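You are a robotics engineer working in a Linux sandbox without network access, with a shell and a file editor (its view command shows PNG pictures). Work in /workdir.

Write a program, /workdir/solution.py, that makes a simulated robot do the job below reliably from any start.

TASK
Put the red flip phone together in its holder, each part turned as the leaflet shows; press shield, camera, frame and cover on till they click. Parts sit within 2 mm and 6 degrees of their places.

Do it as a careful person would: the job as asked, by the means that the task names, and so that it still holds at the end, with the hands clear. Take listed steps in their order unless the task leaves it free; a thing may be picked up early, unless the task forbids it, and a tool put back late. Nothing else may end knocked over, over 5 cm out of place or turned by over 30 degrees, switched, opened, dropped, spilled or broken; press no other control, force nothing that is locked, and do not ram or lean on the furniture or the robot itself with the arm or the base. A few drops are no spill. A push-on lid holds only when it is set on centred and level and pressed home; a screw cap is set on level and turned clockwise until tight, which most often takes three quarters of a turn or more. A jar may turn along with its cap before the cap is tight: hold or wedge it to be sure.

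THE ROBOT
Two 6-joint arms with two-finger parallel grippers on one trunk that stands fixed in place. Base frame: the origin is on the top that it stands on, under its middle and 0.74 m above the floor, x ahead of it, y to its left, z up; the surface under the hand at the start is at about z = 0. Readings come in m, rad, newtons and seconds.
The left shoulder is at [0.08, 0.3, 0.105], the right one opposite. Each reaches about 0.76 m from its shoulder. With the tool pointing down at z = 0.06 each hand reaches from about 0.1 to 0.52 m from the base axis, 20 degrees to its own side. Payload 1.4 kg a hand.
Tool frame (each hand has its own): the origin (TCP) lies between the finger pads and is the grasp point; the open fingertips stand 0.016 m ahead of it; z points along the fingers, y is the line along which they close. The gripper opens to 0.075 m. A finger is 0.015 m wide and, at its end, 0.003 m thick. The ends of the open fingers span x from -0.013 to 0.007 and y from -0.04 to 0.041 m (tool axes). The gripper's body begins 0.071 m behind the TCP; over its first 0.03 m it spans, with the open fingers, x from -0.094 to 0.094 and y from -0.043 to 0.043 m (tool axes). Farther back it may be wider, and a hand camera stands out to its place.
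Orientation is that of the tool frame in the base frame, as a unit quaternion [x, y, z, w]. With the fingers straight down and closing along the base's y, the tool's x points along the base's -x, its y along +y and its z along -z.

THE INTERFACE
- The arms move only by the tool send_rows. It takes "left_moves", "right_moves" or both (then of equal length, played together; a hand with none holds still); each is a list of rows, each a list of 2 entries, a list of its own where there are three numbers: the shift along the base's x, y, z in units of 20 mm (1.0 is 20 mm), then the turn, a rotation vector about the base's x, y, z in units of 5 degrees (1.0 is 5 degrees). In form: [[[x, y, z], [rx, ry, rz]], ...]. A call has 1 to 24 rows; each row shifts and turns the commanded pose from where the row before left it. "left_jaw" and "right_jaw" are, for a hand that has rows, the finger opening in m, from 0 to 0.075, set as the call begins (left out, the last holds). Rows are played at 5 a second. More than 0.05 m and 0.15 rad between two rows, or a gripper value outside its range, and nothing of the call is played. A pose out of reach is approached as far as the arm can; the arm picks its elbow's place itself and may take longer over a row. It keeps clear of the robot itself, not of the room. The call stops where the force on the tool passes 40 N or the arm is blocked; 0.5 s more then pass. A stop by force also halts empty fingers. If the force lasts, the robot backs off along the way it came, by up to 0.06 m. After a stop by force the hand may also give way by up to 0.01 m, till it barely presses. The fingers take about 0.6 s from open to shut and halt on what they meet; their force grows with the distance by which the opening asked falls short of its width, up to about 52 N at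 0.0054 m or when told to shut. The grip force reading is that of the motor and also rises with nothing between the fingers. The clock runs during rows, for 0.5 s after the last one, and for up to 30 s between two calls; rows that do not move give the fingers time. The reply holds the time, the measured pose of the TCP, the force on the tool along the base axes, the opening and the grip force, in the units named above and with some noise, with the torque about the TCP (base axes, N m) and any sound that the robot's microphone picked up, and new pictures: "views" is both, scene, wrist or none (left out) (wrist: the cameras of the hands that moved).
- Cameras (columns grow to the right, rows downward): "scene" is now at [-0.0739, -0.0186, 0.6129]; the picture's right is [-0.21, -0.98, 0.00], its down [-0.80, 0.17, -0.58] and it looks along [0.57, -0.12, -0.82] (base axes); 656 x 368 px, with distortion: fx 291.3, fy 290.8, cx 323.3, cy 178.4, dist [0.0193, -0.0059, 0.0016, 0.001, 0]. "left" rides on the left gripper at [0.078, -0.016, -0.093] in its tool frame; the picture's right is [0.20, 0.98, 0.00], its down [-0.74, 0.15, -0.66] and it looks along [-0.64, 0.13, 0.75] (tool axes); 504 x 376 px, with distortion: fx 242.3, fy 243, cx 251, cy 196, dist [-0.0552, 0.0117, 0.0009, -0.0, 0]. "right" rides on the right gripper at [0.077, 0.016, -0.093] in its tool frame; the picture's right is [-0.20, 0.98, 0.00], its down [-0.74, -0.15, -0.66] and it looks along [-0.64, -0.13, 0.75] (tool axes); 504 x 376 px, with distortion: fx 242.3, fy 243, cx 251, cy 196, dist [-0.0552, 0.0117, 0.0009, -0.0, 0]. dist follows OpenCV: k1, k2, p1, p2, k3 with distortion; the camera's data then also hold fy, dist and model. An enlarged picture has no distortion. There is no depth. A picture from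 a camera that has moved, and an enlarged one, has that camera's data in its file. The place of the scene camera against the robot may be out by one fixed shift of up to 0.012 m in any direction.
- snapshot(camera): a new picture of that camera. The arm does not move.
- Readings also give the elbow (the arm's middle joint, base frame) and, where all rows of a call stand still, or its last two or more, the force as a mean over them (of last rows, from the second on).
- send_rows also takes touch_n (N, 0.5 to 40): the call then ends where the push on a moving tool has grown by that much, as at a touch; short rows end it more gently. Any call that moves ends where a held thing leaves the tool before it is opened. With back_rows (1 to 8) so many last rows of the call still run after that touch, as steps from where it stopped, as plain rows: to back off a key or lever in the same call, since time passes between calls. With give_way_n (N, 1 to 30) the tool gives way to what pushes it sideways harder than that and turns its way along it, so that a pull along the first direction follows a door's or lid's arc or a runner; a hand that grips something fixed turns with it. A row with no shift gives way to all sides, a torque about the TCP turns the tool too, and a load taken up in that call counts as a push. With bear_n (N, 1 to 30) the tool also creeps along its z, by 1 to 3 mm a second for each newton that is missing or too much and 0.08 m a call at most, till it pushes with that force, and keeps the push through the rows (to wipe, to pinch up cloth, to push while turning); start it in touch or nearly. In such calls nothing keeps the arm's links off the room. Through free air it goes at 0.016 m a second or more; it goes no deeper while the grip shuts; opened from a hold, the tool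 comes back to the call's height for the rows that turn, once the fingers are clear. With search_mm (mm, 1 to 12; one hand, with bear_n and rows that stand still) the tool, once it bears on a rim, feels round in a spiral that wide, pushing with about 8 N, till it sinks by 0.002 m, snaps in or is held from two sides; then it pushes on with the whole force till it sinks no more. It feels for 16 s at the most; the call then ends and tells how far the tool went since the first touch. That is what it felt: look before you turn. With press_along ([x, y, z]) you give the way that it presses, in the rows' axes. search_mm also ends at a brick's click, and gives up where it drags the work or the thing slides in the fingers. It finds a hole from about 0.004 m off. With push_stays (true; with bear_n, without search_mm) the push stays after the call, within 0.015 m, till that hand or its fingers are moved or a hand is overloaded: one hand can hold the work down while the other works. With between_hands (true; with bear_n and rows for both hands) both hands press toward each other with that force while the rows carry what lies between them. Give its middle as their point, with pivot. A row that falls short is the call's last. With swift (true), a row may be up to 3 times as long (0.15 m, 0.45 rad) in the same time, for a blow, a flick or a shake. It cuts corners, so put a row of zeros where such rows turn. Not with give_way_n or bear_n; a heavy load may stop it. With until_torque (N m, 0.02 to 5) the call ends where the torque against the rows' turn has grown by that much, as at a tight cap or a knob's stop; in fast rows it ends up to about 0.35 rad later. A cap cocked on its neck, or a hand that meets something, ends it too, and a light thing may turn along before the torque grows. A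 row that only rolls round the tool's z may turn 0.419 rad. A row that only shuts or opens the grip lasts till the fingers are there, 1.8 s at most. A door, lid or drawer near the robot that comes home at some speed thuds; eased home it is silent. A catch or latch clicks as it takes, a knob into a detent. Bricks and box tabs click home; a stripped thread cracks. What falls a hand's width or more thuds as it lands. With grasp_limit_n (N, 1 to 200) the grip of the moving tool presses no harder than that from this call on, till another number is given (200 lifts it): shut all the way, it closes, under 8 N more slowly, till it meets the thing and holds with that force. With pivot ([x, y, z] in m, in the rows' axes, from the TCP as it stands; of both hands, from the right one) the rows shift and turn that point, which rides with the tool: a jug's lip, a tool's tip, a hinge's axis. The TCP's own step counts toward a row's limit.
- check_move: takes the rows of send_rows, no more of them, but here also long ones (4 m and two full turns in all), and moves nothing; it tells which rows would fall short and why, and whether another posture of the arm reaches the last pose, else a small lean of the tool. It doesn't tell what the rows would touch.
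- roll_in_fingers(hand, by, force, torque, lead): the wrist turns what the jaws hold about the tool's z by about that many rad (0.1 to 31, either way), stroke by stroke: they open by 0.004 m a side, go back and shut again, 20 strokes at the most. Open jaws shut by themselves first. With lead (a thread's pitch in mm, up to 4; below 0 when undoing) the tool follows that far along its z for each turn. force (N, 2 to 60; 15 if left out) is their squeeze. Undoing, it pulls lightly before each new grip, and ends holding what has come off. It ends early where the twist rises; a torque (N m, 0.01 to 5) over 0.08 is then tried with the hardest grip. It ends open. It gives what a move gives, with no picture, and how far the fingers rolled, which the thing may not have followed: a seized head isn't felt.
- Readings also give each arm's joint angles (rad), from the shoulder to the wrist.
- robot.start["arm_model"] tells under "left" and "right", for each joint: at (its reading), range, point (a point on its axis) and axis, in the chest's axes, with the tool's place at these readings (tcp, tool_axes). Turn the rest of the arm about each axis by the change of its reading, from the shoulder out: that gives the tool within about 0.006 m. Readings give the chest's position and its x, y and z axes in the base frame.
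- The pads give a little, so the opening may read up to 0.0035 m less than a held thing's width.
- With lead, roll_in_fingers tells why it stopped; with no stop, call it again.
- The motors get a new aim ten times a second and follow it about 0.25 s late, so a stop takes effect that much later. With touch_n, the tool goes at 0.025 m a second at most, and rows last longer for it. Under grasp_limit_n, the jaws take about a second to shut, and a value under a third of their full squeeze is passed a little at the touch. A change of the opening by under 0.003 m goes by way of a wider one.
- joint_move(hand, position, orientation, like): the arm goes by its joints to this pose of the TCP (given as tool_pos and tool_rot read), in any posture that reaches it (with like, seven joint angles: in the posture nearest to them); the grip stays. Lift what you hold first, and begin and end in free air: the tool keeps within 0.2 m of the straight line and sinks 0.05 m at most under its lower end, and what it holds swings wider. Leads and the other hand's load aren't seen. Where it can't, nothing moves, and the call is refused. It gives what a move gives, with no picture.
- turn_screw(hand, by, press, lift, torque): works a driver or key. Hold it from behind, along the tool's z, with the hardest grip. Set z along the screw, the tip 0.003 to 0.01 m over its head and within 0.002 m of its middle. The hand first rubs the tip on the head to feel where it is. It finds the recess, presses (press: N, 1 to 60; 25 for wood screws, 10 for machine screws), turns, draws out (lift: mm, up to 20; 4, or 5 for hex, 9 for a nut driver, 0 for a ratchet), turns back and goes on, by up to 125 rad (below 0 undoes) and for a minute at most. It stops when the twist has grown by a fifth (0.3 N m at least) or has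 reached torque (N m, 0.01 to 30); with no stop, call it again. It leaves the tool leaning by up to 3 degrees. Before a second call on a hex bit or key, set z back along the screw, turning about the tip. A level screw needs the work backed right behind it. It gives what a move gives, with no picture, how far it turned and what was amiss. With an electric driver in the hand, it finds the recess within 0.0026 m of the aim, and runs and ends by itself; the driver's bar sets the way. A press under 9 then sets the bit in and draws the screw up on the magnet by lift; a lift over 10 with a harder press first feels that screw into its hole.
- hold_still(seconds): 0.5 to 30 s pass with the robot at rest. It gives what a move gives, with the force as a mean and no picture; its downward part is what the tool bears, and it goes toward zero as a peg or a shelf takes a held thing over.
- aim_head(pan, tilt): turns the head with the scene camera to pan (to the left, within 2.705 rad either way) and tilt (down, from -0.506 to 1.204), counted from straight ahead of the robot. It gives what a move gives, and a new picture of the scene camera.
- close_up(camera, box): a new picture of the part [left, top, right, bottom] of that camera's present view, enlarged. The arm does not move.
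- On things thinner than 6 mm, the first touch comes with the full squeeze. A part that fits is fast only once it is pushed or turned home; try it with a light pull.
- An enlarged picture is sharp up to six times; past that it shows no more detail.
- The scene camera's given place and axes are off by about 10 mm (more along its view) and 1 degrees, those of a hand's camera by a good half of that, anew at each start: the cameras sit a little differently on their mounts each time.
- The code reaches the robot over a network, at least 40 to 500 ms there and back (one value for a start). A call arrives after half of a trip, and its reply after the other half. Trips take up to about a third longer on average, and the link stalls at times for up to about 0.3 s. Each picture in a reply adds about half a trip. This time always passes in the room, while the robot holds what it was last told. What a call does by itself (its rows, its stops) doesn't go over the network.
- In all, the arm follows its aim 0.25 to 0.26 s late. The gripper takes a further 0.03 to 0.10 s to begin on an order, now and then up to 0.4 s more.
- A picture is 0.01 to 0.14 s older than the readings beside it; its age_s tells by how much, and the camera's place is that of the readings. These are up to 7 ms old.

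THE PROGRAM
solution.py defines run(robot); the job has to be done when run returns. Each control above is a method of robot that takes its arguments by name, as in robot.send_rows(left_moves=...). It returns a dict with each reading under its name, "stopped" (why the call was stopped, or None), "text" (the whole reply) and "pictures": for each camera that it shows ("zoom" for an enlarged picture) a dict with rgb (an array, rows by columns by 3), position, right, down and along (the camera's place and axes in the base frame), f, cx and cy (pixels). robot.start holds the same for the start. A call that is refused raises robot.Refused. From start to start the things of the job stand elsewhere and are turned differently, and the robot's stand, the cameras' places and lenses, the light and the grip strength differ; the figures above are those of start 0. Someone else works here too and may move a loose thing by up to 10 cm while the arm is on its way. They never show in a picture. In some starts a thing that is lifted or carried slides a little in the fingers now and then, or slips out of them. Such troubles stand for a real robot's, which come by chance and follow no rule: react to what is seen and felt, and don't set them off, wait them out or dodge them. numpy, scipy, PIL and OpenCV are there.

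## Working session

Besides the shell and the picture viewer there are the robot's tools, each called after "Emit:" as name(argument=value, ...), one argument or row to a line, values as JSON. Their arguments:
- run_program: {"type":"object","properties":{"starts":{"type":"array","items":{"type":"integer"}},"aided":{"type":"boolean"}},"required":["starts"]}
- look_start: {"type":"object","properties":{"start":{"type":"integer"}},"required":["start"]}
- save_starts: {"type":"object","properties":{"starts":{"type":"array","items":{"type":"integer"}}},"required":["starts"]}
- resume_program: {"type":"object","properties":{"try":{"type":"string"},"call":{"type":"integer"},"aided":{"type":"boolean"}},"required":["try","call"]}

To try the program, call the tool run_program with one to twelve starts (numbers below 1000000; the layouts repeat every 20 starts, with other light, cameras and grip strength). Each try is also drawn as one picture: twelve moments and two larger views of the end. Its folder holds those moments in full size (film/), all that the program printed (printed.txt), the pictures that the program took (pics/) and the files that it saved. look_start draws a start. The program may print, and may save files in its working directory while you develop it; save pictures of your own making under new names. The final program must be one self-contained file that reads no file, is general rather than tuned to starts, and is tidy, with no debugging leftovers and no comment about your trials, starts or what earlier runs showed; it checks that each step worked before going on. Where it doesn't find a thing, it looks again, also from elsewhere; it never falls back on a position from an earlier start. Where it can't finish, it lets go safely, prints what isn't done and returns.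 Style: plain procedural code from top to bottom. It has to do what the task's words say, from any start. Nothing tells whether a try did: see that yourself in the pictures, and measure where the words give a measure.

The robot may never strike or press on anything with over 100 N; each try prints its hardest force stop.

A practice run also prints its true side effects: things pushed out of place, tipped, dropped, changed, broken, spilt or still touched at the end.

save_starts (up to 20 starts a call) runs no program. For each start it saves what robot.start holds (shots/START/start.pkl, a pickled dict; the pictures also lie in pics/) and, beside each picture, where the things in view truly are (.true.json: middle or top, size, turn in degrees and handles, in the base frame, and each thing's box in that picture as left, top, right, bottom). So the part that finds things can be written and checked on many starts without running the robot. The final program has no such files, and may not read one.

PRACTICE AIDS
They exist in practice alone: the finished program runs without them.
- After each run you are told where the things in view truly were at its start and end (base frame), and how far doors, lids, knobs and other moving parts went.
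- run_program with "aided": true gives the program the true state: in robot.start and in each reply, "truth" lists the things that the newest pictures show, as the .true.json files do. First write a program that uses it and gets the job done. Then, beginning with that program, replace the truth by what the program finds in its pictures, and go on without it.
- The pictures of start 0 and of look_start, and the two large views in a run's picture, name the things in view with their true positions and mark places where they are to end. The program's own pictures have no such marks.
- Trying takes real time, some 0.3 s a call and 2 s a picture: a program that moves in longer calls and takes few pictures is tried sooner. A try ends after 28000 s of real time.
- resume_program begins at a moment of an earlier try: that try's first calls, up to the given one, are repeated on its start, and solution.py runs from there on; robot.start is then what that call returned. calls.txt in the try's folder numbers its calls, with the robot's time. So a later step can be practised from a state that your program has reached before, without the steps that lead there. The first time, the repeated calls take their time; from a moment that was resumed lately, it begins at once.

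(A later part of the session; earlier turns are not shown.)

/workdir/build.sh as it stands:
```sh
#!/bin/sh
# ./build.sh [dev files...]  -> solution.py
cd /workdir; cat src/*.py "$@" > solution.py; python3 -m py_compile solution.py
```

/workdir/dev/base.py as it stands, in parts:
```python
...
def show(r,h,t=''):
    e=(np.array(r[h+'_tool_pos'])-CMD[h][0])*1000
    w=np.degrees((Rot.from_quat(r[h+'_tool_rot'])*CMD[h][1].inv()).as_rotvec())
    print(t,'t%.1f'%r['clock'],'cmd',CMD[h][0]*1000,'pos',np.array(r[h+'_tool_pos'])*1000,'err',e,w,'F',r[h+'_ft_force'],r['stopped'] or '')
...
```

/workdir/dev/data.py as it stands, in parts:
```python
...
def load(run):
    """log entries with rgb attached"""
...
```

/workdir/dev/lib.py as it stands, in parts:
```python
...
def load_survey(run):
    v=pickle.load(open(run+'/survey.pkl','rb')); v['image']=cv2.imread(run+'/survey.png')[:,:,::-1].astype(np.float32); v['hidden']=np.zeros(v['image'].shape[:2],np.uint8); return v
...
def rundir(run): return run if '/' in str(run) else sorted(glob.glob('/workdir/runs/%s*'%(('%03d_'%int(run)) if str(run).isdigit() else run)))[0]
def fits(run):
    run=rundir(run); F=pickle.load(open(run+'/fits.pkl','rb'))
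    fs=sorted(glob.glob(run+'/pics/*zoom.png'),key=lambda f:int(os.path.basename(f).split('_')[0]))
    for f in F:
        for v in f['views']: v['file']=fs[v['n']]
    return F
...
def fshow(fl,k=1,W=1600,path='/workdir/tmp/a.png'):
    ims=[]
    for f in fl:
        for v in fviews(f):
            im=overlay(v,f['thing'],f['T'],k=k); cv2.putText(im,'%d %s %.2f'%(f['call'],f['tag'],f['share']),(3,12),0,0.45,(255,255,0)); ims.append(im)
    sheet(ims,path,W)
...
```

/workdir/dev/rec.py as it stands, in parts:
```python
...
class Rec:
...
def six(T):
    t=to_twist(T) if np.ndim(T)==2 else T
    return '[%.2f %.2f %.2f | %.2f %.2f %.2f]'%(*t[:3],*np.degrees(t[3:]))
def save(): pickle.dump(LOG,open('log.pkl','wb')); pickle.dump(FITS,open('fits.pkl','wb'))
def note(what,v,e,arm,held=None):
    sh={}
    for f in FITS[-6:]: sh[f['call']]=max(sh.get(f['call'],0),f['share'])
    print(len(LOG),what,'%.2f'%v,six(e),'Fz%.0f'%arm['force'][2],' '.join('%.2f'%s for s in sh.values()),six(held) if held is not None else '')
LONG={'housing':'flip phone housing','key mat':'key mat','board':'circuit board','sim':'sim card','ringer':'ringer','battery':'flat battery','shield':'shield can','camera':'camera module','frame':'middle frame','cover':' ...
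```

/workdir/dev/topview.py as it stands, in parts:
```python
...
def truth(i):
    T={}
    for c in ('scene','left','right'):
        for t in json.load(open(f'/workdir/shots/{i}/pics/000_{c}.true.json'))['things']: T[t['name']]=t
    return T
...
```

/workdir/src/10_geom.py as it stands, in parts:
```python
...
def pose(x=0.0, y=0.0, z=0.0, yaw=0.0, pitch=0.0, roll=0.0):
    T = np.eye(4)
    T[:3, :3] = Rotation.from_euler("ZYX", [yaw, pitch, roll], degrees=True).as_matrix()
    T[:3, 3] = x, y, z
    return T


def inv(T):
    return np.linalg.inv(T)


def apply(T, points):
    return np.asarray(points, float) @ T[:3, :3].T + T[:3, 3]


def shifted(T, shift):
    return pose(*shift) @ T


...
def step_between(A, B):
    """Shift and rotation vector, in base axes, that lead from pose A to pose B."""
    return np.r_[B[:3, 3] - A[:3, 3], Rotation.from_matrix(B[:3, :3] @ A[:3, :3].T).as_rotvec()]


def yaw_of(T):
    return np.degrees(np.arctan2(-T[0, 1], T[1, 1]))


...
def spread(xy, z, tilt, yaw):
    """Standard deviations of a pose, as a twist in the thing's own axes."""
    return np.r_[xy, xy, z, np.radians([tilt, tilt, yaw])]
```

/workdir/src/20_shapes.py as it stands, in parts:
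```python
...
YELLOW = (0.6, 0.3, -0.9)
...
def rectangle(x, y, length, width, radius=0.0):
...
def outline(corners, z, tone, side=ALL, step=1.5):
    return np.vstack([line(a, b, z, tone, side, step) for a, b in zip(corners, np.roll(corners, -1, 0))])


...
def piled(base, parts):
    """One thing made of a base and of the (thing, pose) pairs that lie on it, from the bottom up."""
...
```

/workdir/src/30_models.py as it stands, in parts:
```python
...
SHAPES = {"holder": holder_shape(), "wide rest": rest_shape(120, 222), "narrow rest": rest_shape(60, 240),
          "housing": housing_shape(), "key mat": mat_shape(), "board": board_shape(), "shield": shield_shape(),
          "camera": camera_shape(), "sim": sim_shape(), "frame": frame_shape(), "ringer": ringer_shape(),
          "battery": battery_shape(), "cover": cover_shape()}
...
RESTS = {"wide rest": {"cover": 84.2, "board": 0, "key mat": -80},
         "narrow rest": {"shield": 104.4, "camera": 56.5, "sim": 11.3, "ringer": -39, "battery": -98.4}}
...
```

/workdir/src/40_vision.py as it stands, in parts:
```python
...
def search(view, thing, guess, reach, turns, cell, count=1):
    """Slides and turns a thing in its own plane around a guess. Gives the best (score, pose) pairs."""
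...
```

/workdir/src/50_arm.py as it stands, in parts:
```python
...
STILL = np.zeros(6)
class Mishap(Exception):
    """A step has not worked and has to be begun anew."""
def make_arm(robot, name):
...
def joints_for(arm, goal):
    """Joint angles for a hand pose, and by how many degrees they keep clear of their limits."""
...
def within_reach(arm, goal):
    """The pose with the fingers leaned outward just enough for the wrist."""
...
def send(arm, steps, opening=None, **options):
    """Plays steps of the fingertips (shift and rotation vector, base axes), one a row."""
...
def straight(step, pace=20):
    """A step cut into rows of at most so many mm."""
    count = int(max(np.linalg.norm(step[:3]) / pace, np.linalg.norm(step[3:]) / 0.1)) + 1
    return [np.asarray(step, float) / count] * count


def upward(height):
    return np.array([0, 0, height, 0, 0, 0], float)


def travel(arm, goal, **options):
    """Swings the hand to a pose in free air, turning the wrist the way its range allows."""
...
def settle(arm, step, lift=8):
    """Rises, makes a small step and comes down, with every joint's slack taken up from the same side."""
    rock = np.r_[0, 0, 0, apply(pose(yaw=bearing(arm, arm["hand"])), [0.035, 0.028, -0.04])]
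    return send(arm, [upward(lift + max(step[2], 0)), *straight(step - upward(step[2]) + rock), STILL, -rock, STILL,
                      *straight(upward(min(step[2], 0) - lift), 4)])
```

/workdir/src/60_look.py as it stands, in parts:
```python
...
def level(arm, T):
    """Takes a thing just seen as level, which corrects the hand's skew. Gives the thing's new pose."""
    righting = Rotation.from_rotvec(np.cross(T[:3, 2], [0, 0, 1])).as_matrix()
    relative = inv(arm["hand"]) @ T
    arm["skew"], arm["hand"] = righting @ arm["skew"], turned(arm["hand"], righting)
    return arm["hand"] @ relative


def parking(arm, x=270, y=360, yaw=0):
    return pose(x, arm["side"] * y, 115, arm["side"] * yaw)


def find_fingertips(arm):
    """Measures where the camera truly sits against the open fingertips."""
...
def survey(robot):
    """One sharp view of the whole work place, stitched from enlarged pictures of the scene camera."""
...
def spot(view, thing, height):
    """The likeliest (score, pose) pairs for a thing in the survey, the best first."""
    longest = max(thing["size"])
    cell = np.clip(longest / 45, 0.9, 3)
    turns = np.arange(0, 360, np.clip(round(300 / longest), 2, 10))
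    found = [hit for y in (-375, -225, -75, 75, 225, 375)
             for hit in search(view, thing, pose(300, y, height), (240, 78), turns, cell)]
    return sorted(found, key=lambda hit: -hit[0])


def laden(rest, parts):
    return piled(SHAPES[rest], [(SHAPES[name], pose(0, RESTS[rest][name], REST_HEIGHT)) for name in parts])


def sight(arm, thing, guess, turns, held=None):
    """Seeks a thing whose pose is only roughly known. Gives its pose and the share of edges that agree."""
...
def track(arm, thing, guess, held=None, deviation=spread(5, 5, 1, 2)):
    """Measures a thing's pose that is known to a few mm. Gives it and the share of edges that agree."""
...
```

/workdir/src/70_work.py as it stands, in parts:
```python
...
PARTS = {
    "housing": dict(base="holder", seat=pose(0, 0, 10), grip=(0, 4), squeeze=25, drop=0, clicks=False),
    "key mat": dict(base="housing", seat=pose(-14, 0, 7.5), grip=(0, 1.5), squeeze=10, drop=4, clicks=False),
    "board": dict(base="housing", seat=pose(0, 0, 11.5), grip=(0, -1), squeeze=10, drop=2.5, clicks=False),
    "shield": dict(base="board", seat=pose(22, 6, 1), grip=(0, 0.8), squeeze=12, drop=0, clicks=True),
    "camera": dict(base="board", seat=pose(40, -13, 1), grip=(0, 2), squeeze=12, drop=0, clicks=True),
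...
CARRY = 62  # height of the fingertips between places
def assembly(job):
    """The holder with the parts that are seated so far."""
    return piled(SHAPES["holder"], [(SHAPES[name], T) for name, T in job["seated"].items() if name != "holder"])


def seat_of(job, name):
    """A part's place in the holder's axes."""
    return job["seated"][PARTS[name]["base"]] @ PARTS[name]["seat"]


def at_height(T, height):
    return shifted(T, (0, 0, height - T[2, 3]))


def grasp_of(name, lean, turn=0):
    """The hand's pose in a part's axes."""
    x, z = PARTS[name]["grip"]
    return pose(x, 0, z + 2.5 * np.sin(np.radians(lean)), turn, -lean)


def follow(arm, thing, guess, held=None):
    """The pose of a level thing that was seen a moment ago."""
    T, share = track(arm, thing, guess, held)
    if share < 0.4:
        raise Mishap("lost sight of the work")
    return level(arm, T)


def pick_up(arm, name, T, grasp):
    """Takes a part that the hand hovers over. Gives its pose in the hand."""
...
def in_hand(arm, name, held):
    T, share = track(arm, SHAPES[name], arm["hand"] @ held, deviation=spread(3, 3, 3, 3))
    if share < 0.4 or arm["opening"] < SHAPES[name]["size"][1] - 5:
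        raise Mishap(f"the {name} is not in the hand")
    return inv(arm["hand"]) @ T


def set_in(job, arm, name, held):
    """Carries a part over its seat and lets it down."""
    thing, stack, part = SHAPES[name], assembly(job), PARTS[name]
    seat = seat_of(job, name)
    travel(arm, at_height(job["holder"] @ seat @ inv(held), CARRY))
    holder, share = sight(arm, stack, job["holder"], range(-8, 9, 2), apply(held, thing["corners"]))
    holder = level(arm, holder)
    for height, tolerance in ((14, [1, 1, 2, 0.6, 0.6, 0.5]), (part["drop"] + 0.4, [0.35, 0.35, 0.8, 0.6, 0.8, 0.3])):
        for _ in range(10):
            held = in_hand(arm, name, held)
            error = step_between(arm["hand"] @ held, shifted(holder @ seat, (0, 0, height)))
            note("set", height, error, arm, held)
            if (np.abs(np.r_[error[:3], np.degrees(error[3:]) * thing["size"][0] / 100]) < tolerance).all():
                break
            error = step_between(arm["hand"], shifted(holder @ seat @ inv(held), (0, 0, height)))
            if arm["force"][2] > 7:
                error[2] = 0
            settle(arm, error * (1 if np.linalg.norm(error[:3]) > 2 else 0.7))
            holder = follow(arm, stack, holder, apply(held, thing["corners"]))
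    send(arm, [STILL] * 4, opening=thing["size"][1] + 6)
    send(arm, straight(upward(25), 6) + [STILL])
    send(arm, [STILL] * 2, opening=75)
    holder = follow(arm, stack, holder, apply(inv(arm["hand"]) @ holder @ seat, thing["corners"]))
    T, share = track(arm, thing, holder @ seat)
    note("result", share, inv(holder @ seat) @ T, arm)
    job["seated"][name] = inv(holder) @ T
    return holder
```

View /workdir/tmp/a.png

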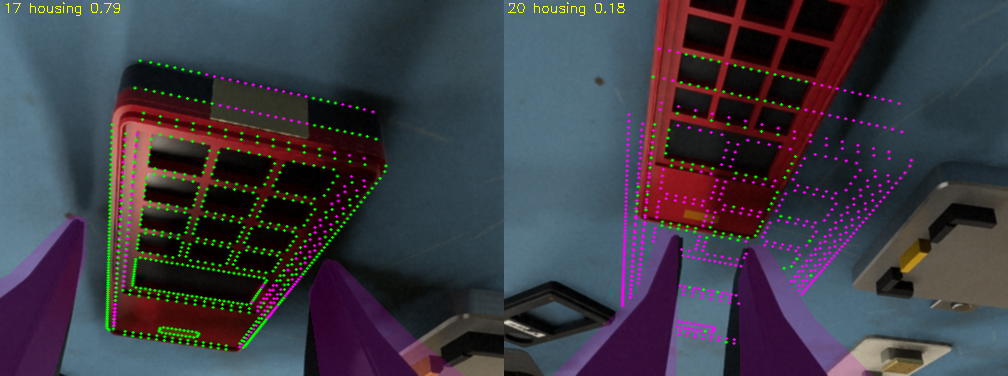

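```bash
cd /workdir/dev && cat > v.py <<'E'
from lib import *
th=SHAPES['holder']
A=dict(th,edges=np.vstack([th['edges'][::2],th['edges'][th['edges'][:,6]==YELLOW[0]],outline(rectangle(0,0,136,84,5.8),8.9,(.7,0,-.7),step=3)]))
for r in sorted(glob.glob('/workdir/runs/011*')):
    v=load_survey(r)
    for t in (th,A):
        h=spot(v,t,0); print(' '.join('%.2f (%d %d %d)'%(s,T[0,3],T[1,3],yaw_of(T)) for s,T in h[:3]))
        print([['%.2f'%search(v,t,h[0][1],8,np.arange(-3,4)+k,c)[0][0] for k in (0,180)] for c in (1,1.5,2)])
E
python3 v.py
```

```text
0.69 (375 21 180) 0.38 (405 189 -98) 0.37 (102 -87 136)
[['0.64', '0.70'], ['0.73', '0.78'], ['0.71', '0.76']]
0.75 (372 21 -1) 0.52 (429 309 174) 0.44 (399 168 170)
[['0.68', '0.60'], ['0.77', '0.69'], ['0.77', '0.72']]
0.71 (384 42 0) 0.37 (264 339 -152) 0.35 (315 228 -66)
[['0.78', '0.73'], ['0.79', '0.76'], ['0.77', '0.74']]
0.74 (384 42 0) 0.57 (270 327 -152) 0.48 (330 204 -149)
[['0.73', '0.66'], ['0.77', '0.71'], ['0.76', '0.72']]
```

```bash
cd /workdir && python3 - <<'E'
p='/workdir/src/60_look.py'; s=open(p).read()
s=s.replace('''    return sorted(found, key=lambda hit: -hit[0])
''','''    closer = [turn + half for turn in (-3, -1.5, 0, 1.5, 3) for half in (0, 180)]
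    return sorted((search(view, thing, T, 6, closer, max(cell / 2, 0.7))[0] for _, T in found), key=lambda hit: -hit[0])
''')
open(p,'w').write(s)
p='/workdir/src/70_work.py'; s=open(p).read()
s=s[:s.index('def set_in')]
s+='''def set_in(job, arm, name, held):
    """Carries a part over its seat, lets it down and lets go."""
    thing, stack, part = SHAPES[name], assembly(job), PARTS[name]
    seat = seat_of(job, name)
    travel(arm, at_height(job["holder"] @ seat @ inv(held), CARRY))
    holder, share = sight(arm, stack, job["holder"], range(-8, 9, 2), apply(held, thing["corners"]))
    if share < 0.4:
        raise Mishap("the holder is not in sight")
    holder = level(arm, holder)
    for height, tolerance in ((14, [1, 1, 2, 0.6, 0.6, 0.5]), (part["drop"] + 0.4, [0.35, 0.35, 0.8, 0.6, 0.8, 0.3])):
        for _ in range(10):
            held = in_hand(arm, name, held)
            error = step_between(arm["hand"] @ held, shifted(holder @ seat, (0, 0, height)))
            note("set", height, error, arm, held)
            if (np.abs(np.r_[error[:3], np.degrees(error[3:]) * thing["size"][0] / 100]) < tolerance).all():
                break
            error = step_between(arm["hand"], shifted(holder @ seat @ inv(held), (0, 0, height)))
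            if arm["force"][2] > 7:
                error[2] = 0
            settle(arm, error * (1 if np.linalg.norm(error[:3]) > 2 else 0.7))
            holder = follow(arm, stack, holder, apply(held, thing["corners"]))
    send(arm, [STILL] * 4, opening=thing["size"][1] + 6)
    send(arm, straight(upward(20), 6) + [STILL])
    return holder


def inspect(job, arm, name, holder):
    """Looks at a part in the phone. Gives the holder's pose and the part's in the axes of its seat."""
    thing, seat = SHAPES[name], seat_of(job, name)
    send(arm, [STILL] * 2, opening=75)
    holder = follow(arm, assembly(job), holder, apply(inv(arm["hand"]) @ holder @ seat, thing["corners"]))
    T, share = track(arm, thing, holder @ seat, deviation=spread(5, 5, 4, 4))
    note("result", share, inv(holder @ seat) @ T, arm)
    return holder, inv(holder @ seat) @ T


def press(job, arm, name, holder, lies):
    """Presses a part home with the fingertips."""
    thing = SHAPES[name]
    stack = piled(assembly(job), [(thing, lies)])
    big = thing["size"][0] > 50
    for x in (0, -35, 35) if big else (0,):
        send(arm, [STILL] * 2, opening=40 if big else 1)
        for height in (10, 4):
            goal = within_reach(arm, holder @ lies @ pose(x, 0, thing["size"][2] + height + 15, 0, -2))
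            settle(arm, step_between(arm["hand"], shifted(goal, (0, 0, -15))))
            holder = follow(arm, stack, holder)
        for force in (8, 15, 22, 30):
            reply = send(arm, [STILL] * 10, bear_n=force, press_along=[0, 0, -1])
            note("press", force, inv(holder @ lies) @ arm["hand"], arm)
            if "click" in reply["text"]:
                break
        send(arm, straight(upward(20), 6) + [STILL])
        if "click" in reply["text"]:
            break
    return holder


def lean_for(arm, name, places, turn=0):
    """The least lean of the fingers with which an arm can hold a part at all these poses, or None."""
    for lean in range(2, 27, 2):
        hands = [T @ grasp_of(name, lean, turn) for T in places]
        if all(arm["side"] * T[1, 3] > -170 and joints_for(arm, at_height(T, 50))[1] > 8 for T in hands):
            return lean
    return None


def choose_arm(job, name, places, turn=0):
    """The arm that holds a part most easily at all these poses, and its grasp; or None."""
    choices = []
    for arm in job["arms"]:
        lean = lean_for(arm, name, places, turn)
        if lean is not None:
            choices.append((lean - arm["side"] * places[0][1, 3] / 15, arm, grasp_of(name, lean, turn)))
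    return min(choices, key=lambda choice: choice[0])[1:] if choices else None


def park(arm):
    if np.linalg.norm(step_between(arm["hand"], parking(arm))[:3]) > 20:
        send(arm, straight(upward(max(CARRY + 10 - arm["hand"][2, 3], 0))))
        travel(arm, parking(arm))


def fit_part(job, name, guess):
    thing = SHAPES[name]
    arm, grasp = choose_arm(job, name, [guess, job["holder"] @ seat_of(job, name)])
    print(arm["name"], six(grasp))
    for other in job["arms"]:
        if other is not arm:
            park(other)
    travel(arm, at_height(guess @ grasp, CARRY), opening=thing["size"][1] + 16)
    T, share = sight(arm, thing, guess, [0] if name == "ringer" else range(-9, 10, 3))
    if share < 0.45:
        raise Mishap(f"the {name} is not where it was")
    held = pick_up(arm, name, level(arm, T), grasp)
    holder = set_in(job, arm, name, held)
    holder, off = inspect(job, arm, name, holder)
    if PARTS[name]["clicks"]:
        holder = press(job, arm, name, holder, seat_of(job, name) @ off)
        holder, off = inspect(job, arm, name, holder)
    job["seated"][name] = seat_of(job, name) @ pose(off[0, 3], off[1, 3], 0, yaw_of(off))
    send(arm, straight(upward(max(CARRY - arm["hand"][2, 3], 0))))


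'''
open(p,'w').write(s)
E
cat > dev/e9.py <<'E'
def run(robot):
    robot=Rec(robot)
    try:
        w=survey(robot); th=SHAPES['holder']; H=spot(w,th,0)[0][1]
        H=search(w,dict(th,edges=th['edges'][th['edges'][:,6]==YELLOW[0]]),H,3,[0,180],0.8)[0][1]
        job=dict(holder=H,seated={'holder':np.eye(4)},arms=[make_arm(robot,n) for n in ('left','right')])
        G={n:spot(w,SHAPES[n],0)[0][1] for n in ('housing','frame')}
        for r in RESTS:
            T=spot(w,laden(r,RESTS[r]),0)[0][1]
            G.update({n:T@pose(0,y,13) for n,y in RESTS[r].items()})
        for arm in job['arms']: find_fingertips(arm)
        for name in PARTS:
            TAG[0]=name; print('==',name)
            for k in range(3):
                try:
                    fit_part(job,name,G[name]); print(robot.truth[LONG[name]]); break
                except Mishap as m:
                    print('MISHAP',m,robot.truth[LONG[name]])
                    for arm in job['arms']: park(arm)
                    G[name]=spot(survey(robot),SHAPES[name],8)[0][1]
            else: break
    except Exception: traceback.print_exc()
    save()
E
./build.sh dev/rec.py dev/e9.py
```

```text
(no output)
```

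Emit:
run_program(
  starts=[0],
  aided=true,
)

```text
start 0: the program ran to its end; ended at 222 s after 156 calls; force stops 0; side effects: none; picture: runs/014_start0/film.png
truly, at the start (base frame, m): flip phone housing middle [0.221, 0.077, 0.007], turned 175.0 degrees; key mat middle [0.397, 0.161, 0.015], turned -99.0 degrees; circuit board middle [0.41, 0.24, 0.015], turned -99.0 degrees; sim card middle [0.376, -0.192, 0.013], turned -89.0 degrees; ringer middle [0.377, -0.242, 0.015], turned -89.0 degrees; flat battery middle [0.378, -0.301, 0.016], turned -89.0 degrees; shield can middle [0.374, -0.099, 0.014], turned -89.0 degrees; camera module middle [0.375, -0.147, 0.016], turned -89.0 degrees; middle frame middle [0.123, -0.116, 0.005], turned 134.0 degrees; battery cover middle [0.423, 0.323, 0.015], turned -99.0 degrees; wide parts rest middle [0.41, 0.24, 0.007], turned -99.0 degrees; narrow parts rest middle [0.376, -0.203, 0.007], turned -89.0 degrees; case hood middle [0.41, 0.565, 0.04], turned -90.0 degrees; leaflet middle [0.621, 0.039, 0.133], turned -89.0 degrees; board rest middle [0.46, 0.675, 0.007], turned -90.0 degrees
truly, at the end (base frame, m): flip phone housing middle [0.281, 0.359, 0.007], turned -90.0 degrees; key mat middle [0.264, 0.358, 0.01], turned -90.0 degrees; circuit board middle [0.41, 0.24, 0.015], turned -99.0 degrees; sim card middle [0.376, -0.192, 0.013], turned -89.0 degrees; ringer middle [0.377, -0.242, 0.015], turned -89.0 degrees; flat battery middle [0.378, -0.301, 0.016], turned -89.0 degrees; shield can middle [0.374, -0.099, 0.014], turned -89.0 degrees; camera module middle [0.375, -0.147, 0.016], turned -89.0 degrees; middle frame middle [0.123, -0.116, 0.005], turned 134.0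 degrees; battery cover middle [0.423, 0.323, 0.015], turned -99.0 degrees; wide parts rest middle [0.41, 0.24, 0.007], turned -99.0 degrees; narrow parts rest middle [0.376, -0.203, 0.007], turned -89.0 degrees; case hood middle [0.41, 0.565, 0.04], turned -90.0 degrees; usb board middle [0.46, 0.675, 0.02], turned -90.0 degrees; board rest middle [0.46, 0.675, 0.007], turned -90.0 degrees
 -0.12] Fz3 0.78 0.99 [0.16 -0.03 0.40 | -2.07 1.96 -0.33]
70 set 4.40 [-0.21 0.17 -10.92 | 0.06 0.32 -0.13] Fz3 0.99 1.00 [0.16 -0.03 0.40 | -2.05 1.96 -0.32]
73 set 4.40 [0.86 -1.41 -0.85 | -0.35 -0.36 -0.07] Fz7 0.81 1.00 [0.12 -0.03 0.45 | -2.01 1.99 -0.30]
76 set 4.40 [0.68 -0.71 -0.88 | -0.21 -0.11 0.01] Fz9 0.80 1.00 [0.11 -0.03 0.47 | -1.99 2.00 -0.29]
79 set 4.40 [-0.30 -0.89 -0.62 | 0.09 0.05 -0.13] Fz9 0.66 1.00 [0.11 -0.03 0.47 | -1.99 2.00 -0.29]
82 set 4.40 [0.88 -0.40 -0.48 | 0.05 0.01 0.02] Fz7 0.65 1.00 [0.10 -0.03 0.47 | -1.99 2.00 -0.28]
85 set 4.40 [0.44 -0.35 -0.42 | -0.52 -0.25 -0.25] Fz8 0.68 1.00 [0.10 -0.03 0.48 | -1.99 2.01 -0.28]
88 set 4.40 [-1.00 -0.14 0.90 | -0.28 0.73 -0.10] Fz7 0.60 1.00 [0.09 -0.03 0.49 | -1.98 2.01 -0.27]
91 set 4.40 [0.23 0.29 -1.27 | 1.28 -0.98 0.09] Fz8 0.69 1.00 [0.09 -0.07 0.49 | -1.99 2.02 -0.27]
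94 set 4.40 [0.27 0.09 -0.80 | 0.43 -0.11 0.19] Fz10 0.81 1.00 [0.09 -0.07 0.48 | -1.99 2.03 -0.27]
97 set 4.40 [-0.16 0.51 -0.55 | -0.35 0.12 -0.12] Fz9 0.69 1.00 [0.10 -0.07 0.47 | -1.99 2.03 -0.27]
MISHAP lost sight of the work {'name': 'key mat', 'centre': [0.356, 0.011, 0.025], 'size': [0.042, 0.066, 0.004], 'yaw': -90.0, 'tilt': 12, 'foot_top_z': [0.019, 0.031]}
left [0.00 0.00 1.59 | 0.00 -2.00 0.00]
114 pick 9.70 [-10.21 15.20 -25.06 | -10.94 -1.05 0.41] Fz0 1.00 
116 pick 9.70 [1.17 -7.39 -4.32 | -0.75 0.52 -0.02] Fz2 1.00 1.00 
118 pick 9.70 [0.72 -2.92 3.17 | -0.40 -0.19 0.17] Fz2 1.00 1.00 
120 pick 9.70 [-0.78 0.58 0.97 | -0.17 -0.17 0.13] Fz2 1.00 1.00 
120 pick 0.00 [-0.78 0.58 -8.73 | -0.17 -0.17 0.13] Fz2 1.00 1.00 
122 pick 0.00 [-0.36 -0.67 -3.25 | 0.38 0.24 0.07] Fz2 1.00 1.00 
124 pick 0.00 [0.71 -1.51 1.80 | -0.22 -0.06 -0.08] Fz1 1.00 1.00 
126 pick 0.00 [-0.19 -0.21 0.77 | -0.07 -0.14 -0.11] Fz2 1.00 1.00 
128 pick 0.00 [0.06 -0.53 0.36 | -0.30 0.02 -0.13] Fz1 1.00 1.00 
129 shut 51.70 [0.00 -0.54 -1.23 | -0.30 2.02 -0.12] Fz1 1.00 1.00 
131 held 51.70 [-0.24 -0.14 0.45 | 0.09 2.11 -0.42] Fz-3 1.00 1.00 
134 set 14.00 [24.86 10.40 -36.38 | 0.50 1.91 0.58] Fz0 0.41 1.00 [-0.26 -0.14 0.49 | 0.10 2.15 -0.40]
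MISHAP lost sight of the work {'name': 'key mat', 'centre': [0.376, 0.036, 0.033], 'size': [0.042, 0.066, 0.004], 'yaw': -92.0, 'tilt': 12, 'foot_top_z': [0.026, 0.04]}
left [0.00 0.00 1.59 | 0.00 -2.00 0.00]
MISHAP the key mat is not where it was {'name': 'key mat', 'centre': [0.264, 0.358, 0.01], 'size': [0.042, 0.066, 0.004], 'yaw': -90.0, 'tilt': 0, 'foot_top_z': [0.008, 0.011]}
```

```bash
cd /workdir; grep -v ' pick ' runs/014*/printed.txt | head -90
```

```text
== housing
left [0.00 0.00 4.09 | 0.00 -2.00 0.00]
24 shut 51.70 [0.18 -0.21 -3.96 | -0.13 1.96 0.04] Fz2 0.75 0.75 
26 held 51.70 [-0.03 -0.09 -3.48 | -0.08 2.18 -0.24] Fz-4 0.75 0.69 
30 set 14.00 [4.97 7.65 -35.65 | 1.58 -0.45 2.65] Fz-3 0.79 0.83 [-0.18 -0.09 -3.30 | -0.02 2.36 -0.22]
33 set 14.00 [-0.27 -3.70 0.73 | -1.36 -0.32 -0.40] Fz1 0.87 0.82 [-0.15 -0.08 -3.32 | 0.00 2.30 -0.24]
36 set 14.00 [0.43 0.14 0.96 | -0.35 0.33 -0.10] Fz1 0.85 0.82 [-0.15 -0.08 -3.31 | 0.03 2.30 -0.24]
37 set 0.40 [0.42 0.13 -12.64 | -0.35 0.34 -0.10] Fz1 0.82 0.82 [-0.14 -0.07 -3.32 | 0.03 2.29 -0.23]
40 set 0.40 [-0.26 0.06 -3.49 | 0.40 0.90 0.18] Fz1 0.84 0.81 [-0.12 -0.06 -3.34 | 0.10 2.28 -0.23]
43 set 0.40 [0.35 -0.30 0.32 | -0.19 0.03 -0.15] Fz6 0.75 0.78 [0.14 -0.08 -3.46 | 0.03 0.73 -0.25]
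48 result 0.77 [-0.30 0.29 -0.08 | 0.08 0.00 0.18] Fz-2 0.83 0.77 
{'name': 'flip phone housing', 'centre': [0.373, 0.03, 0.017], 'size': [0.052, 0.112, 0.013], 'yaw': -90.0, 'tilt': 0, 'foot_top_z': [0.01, 0.023]}
== key mat
left [0.00 0.00 1.59 | 0.00 -2.00 0.00]
58 shut 41.40 [-0.37 0.10 -2.07 | 0.05 2.01 -0.31] Fz2 0.99 0.95 
60 held 41.40 [0.37 -0.01 0.09 | -2.12 1.78 -0.33] Fz-3 0.95 0.92 
63 set 14.00 [3.32 8.07 -31.47 | 0.26 -0.98 2.17] Fz-2 0.79 0.91 [0.15 -0.03 0.40 | -2.07 2.01 -0.33]
66 set 14.00 [1.00 -3.03 -1.00 | -1.01 0.60 0.07] Fz3 0.80 0.99 [0.15 -0.03 0.41 | -2.06 1.96 -0.33]
69 set 14.00 [-0.21 0.17 -1.32 | 0.09 0.33 -0.12] Fz3 0.78 0.99 [0.16 -0.03 0.40 | -2.07 1.96 -0.33]
70 set 4.40 [-0.21 0.17 -10.92 | 0.06 0.32 -0.13] Fz3 0.99 1.00 [0.16 -0.03 0.40 | -2.05 1.96 -0.32]
73 set 4.40 [0.86 -1.41 -0.85 | -0.35 -0.36 -0.07] Fz7 0.81 1.00 [0.12 -0.03 0.45 | -2.01 1.99 -0.30]
76 set 4.40 [0.68 -0.71 -0.88 | -0.21 -0.11 0.01] Fz9 0.80 1.00 [0.11 -0.03 0.47 | -1.99 2.00 -0.29]
79 set 4.40 [-0.30 -0.89 -0.62 | 0.09 0.05 -0.13] Fz9 0.66 1.00 [0.11 -0.03 0.47 | -1.99 2.00 -0.29]
82 set 4.40 [0.88 -0.40 -0.48 | 0.05 0.01 0.02] Fz7 0.65 1.00 [0.10 -0.03 0.47 | -1.99 2.00 -0.28]
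85 set 4.40 [0.44 -0.35 -0.42 | -0.52 -0.25 -0.25] Fz8 0.68 1.00 [0.10 -0.03 0.48 | -1.99 2.01 -0.28]
88 set 4.40 [-1.00 -0.14 0.90 | -0.28 0.73 -0.10] Fz7 0.60 1.00 [0.09 -0.03 0.49 | -1.98 2.01 -0.27]
91 set 4.40 [0.23 0.29 -1.27 | 1.28 -0.98 0.09] Fz8 0.69 1.00 [0.09 -0.07 0.49 | -1.99 2.02 -0.27]
94 set 4.40 [0.27 0.09 -0.80 | 0.43 -0.11 0.19] Fz10 0.81 1.00 [0.09 -0.07 0.48 | -1.99 2.03 -0.27]
97 set 4.40 [-0.16 0.51 -0.55 | -0.35 0.12 -0.12] Fz9 0.69 1.00 [0.10 -0.07 0.47 | -1.99 2.03 -0.27]
MISHAP lost sight of the work {'name': 'key mat', 'centre': [0.356, 0.011, 0.025], 'size': [0.042, 0.066, 0.004], 'yaw': -90.0, 'tilt': 12, 'foot_top_z': [0.019, 0.031]}
left [0.00 0.00 1.59 | 0.00 -2.00 0.00]
129 shut 51.70 [0.00 -0.54 -1.23 | -0.30 2.02 -0.12] Fz1 1.00 1.00 
131 held 51.70 [-0.24 -0.14 0.45 | 0.09 2.11 -0.42] Fz-3 1.00 1.00 
134 set 14.00 [24.86 10.40 -36.38 | 0.50 1.91 0.58] Fz0 0.41 1.00 [-0.26 -0.14 0.49 | 0.10 2.15 -0.40]
MISHAP lost sight of the work {'name': 'key mat', 'centre': [0.376, 0.036, 0.033], 'size': [0.042, 0.066, 0.004], 'yaw': -92.0, 'tilt': 12, 'foot_top_z': [0.026, 0.04]}
left [0.00 0.00 1.59 | 0.00 -2.00 0.00]
MISHAP the key mat is not where it was {'name': 'key mat', 'centre': [0.264, 0.358, 0.01], 'size': [0.042, 0.066, 0.004], 'yaw': -90.0, 'tilt': 0, 'foot_top_z': [0.008, 0.011]}
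```

```bash
cd /workdir/dev && cat > show.py <<'E'
from lib import *
# show.py run scale call call ...
F=fits(sys.argv[1]); best={}
for f in F:
    if f['call'] not in best or f['share']>best[f['call']]['share']: best[f['call']]=f
fshow([best[min(best,key=lambda c:abs(c-int(a)))] for a in sys.argv[3:]],k=float(sys.argv[2]))
E
python3 show.py 14 1 57 60 68 93 96 99
```

```text
(no output)
```

View /workdir/tmp/a.png

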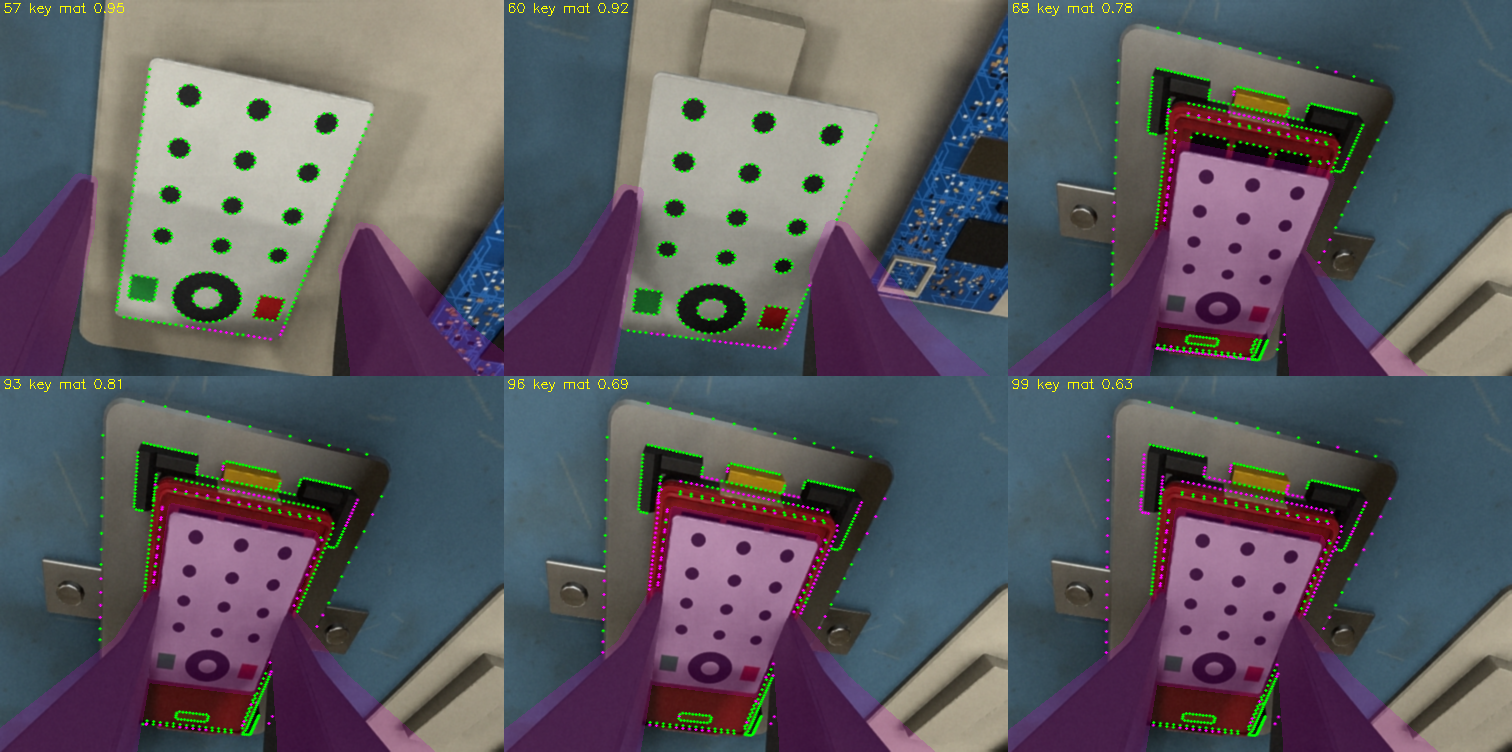

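```bash
cd /workdir/dev && cat > calls.py <<'E'
from lib import *
L=pickle.load(open(rundir(sys.argv[1])+'/log.pkl','rb'))
for a in sys.argv[2:]:
  lo,hi=(a.split('-')*2)[:2]
  for i in range(int(lo),int(hi)+1):
    d=L[i-1]
    if d['call']=='send_rows':
        h='left' if 'left_moves' in d['args'] else 'right'; m=np.array(d['args'][h+'_moves'])
        print(i,d['clock'],len(m),m[:,0].sum(0)*20,{k:v for k,v in d['args'].items() if 'moves' not in k},np.array(d[h+'_tool_pos'])*1000,d[h+'_ft_force'],d[h+'_grip_width'],d[h+'_finger_force'],d['stopped'] or '')
E
python3 calls.py 14 20-25 52-59 98-103 127-130; grep ' pick ' ../runs/014*/printed.txt | head -10; python3 show.py 14 0.8 103 128
```

```text
20 49.1 17 [  0.32  -7.05 -37.82] {} [221.4  75.3  42.6] [0.0, -0.1, 2.2] 0.068 0.1 
22 52.7 13 [ -1.61   0.4  -20.29] {} [219.9  76.1  22.2] [-1.6, 0.8, 2.3] 0.068 0.1 
24 56.2 8 [0. 0. 0.] {'grasp_limit_n': 25, 'left_jaw': 0.0} [219.1  75.   21.7] [-0.9, 2.3, 2.1] 0.0517 25.6 
25 58.4 8 [ 0.    0.   56.09] {} [220.7  74.2  74.8] [0.4, -0.1, -3.9] 0.0517 25.7 
52 96.5 17 [  2.43  -2.44 -39.17] {} [398.5 159.8  45.2] [-0.6, -0.4, 2.3] 0.0575 0.1 
54 99.3 9 [-0.67  0.19 -4.81] {} [398.2 159.7  40.5] [1.0, -0.3, 1.8] 0.0575 0.1 
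56 102.2 10 [-0.22 -0.03 -9.66] {} [397.9 159.1  30.9] [-1.2, 1.2, 1.8] 0.0575 0.1 
58 105.8 8 [0. 0. 0.] {'grasp_limit_n': 10, 'left_jaw': 0.0} [397.6 159.2  29.2] [1.1, -0.2, 1.6] 0.0414 9.1 
59 108.0 8 [ 0.   0.  48.6] {} [399.3 158.6  75. ] [0.4, -0.5, -2.7] 0.0414 9.9 
98 148.6 8 [-0.09  0.43  0.01] {} [355.3  25.1  39.4] [2.9, -2.1, 8.1] 0.0412 8.0 
100 156.1 4 [0. 0. 0.] {'left_jaw': 0.048} [355.5  25.3  40.3] [0.1, -0.4, 0.5] 0.0419 0.0 
101 157.8 5 [ 0.  0. 20.] {} [357.2  23.6  52.3] [0.6, -0.5, -3.3] 0.0419 0.1 
102 160.4 2 [0. 0. 0.] {'left_jaw': 0.075} [357.7  22.9  54.7] [-2.2, 2.3, -2.4] 0.0748 0.1 
127 193.6 8 [-0.16 -0.13  0.52] {} [356.3  11.   42.2] [2.4, -1.7, 0.9] 0.0575 0.0 
129 196.5 8 [0. 0. 0.] {'grasp_limit_n': 10, 'left_jaw': 0.0} [357.8   9.3  42.3] [-0.4, -0.2, 0.8] 0.0517 10.6 
130 198.6 7 [ 0.    0.   35.03] {} [358.2  10.3  73.1] [-0.1, -0.4, -2.6] 0.0517 10.5 
19 pick 19.00 [0.51 -7.53 -37.71 | -1.66 -0.03 3.30] Fz-1 0.75 
21 pick 19.00 [-1.63 0.34 -1.28 | -0.24 0.05 -0.14] Fz2 0.75 0.75 
21 pick 0.00 [-1.63 0.34 -20.28 | -0.24 0.05 -0.14] Fz2 0.75 0.75 
23 pick 0.00 [-0.23 -0.30 0.14 | -0.03 0.13 0.03] Fz2 0.75 0.75 
51 pick 9.70 [2.70 -2.56 -39.10 | -0.47 -0.97 0.01] Fz1 1.00 
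53 pick 9.70 [-0.81 0.27 -4.85 | 0.07 0.54 1.23] Fz2 1.00 0.99 
55 pick 9.70 [-0.20 0.03 0.04 | 0.14 -0.10 0.28] Fz2 0.99 0.99 
55 pick 0.00 [-0.20 0.03 -9.66 | 0.14 -0.10 0.28] Fz2 0.99 0.99 
57 pick 0.00 [-0.28 0.14 -0.50 | 0.06 0.00 -0.31] Fz2 0.99 0.95 
114 pick 9.70 [-10.21 15.20 -25.06 | -10.94 -1.05 0.41] Fz0 1.00 
```

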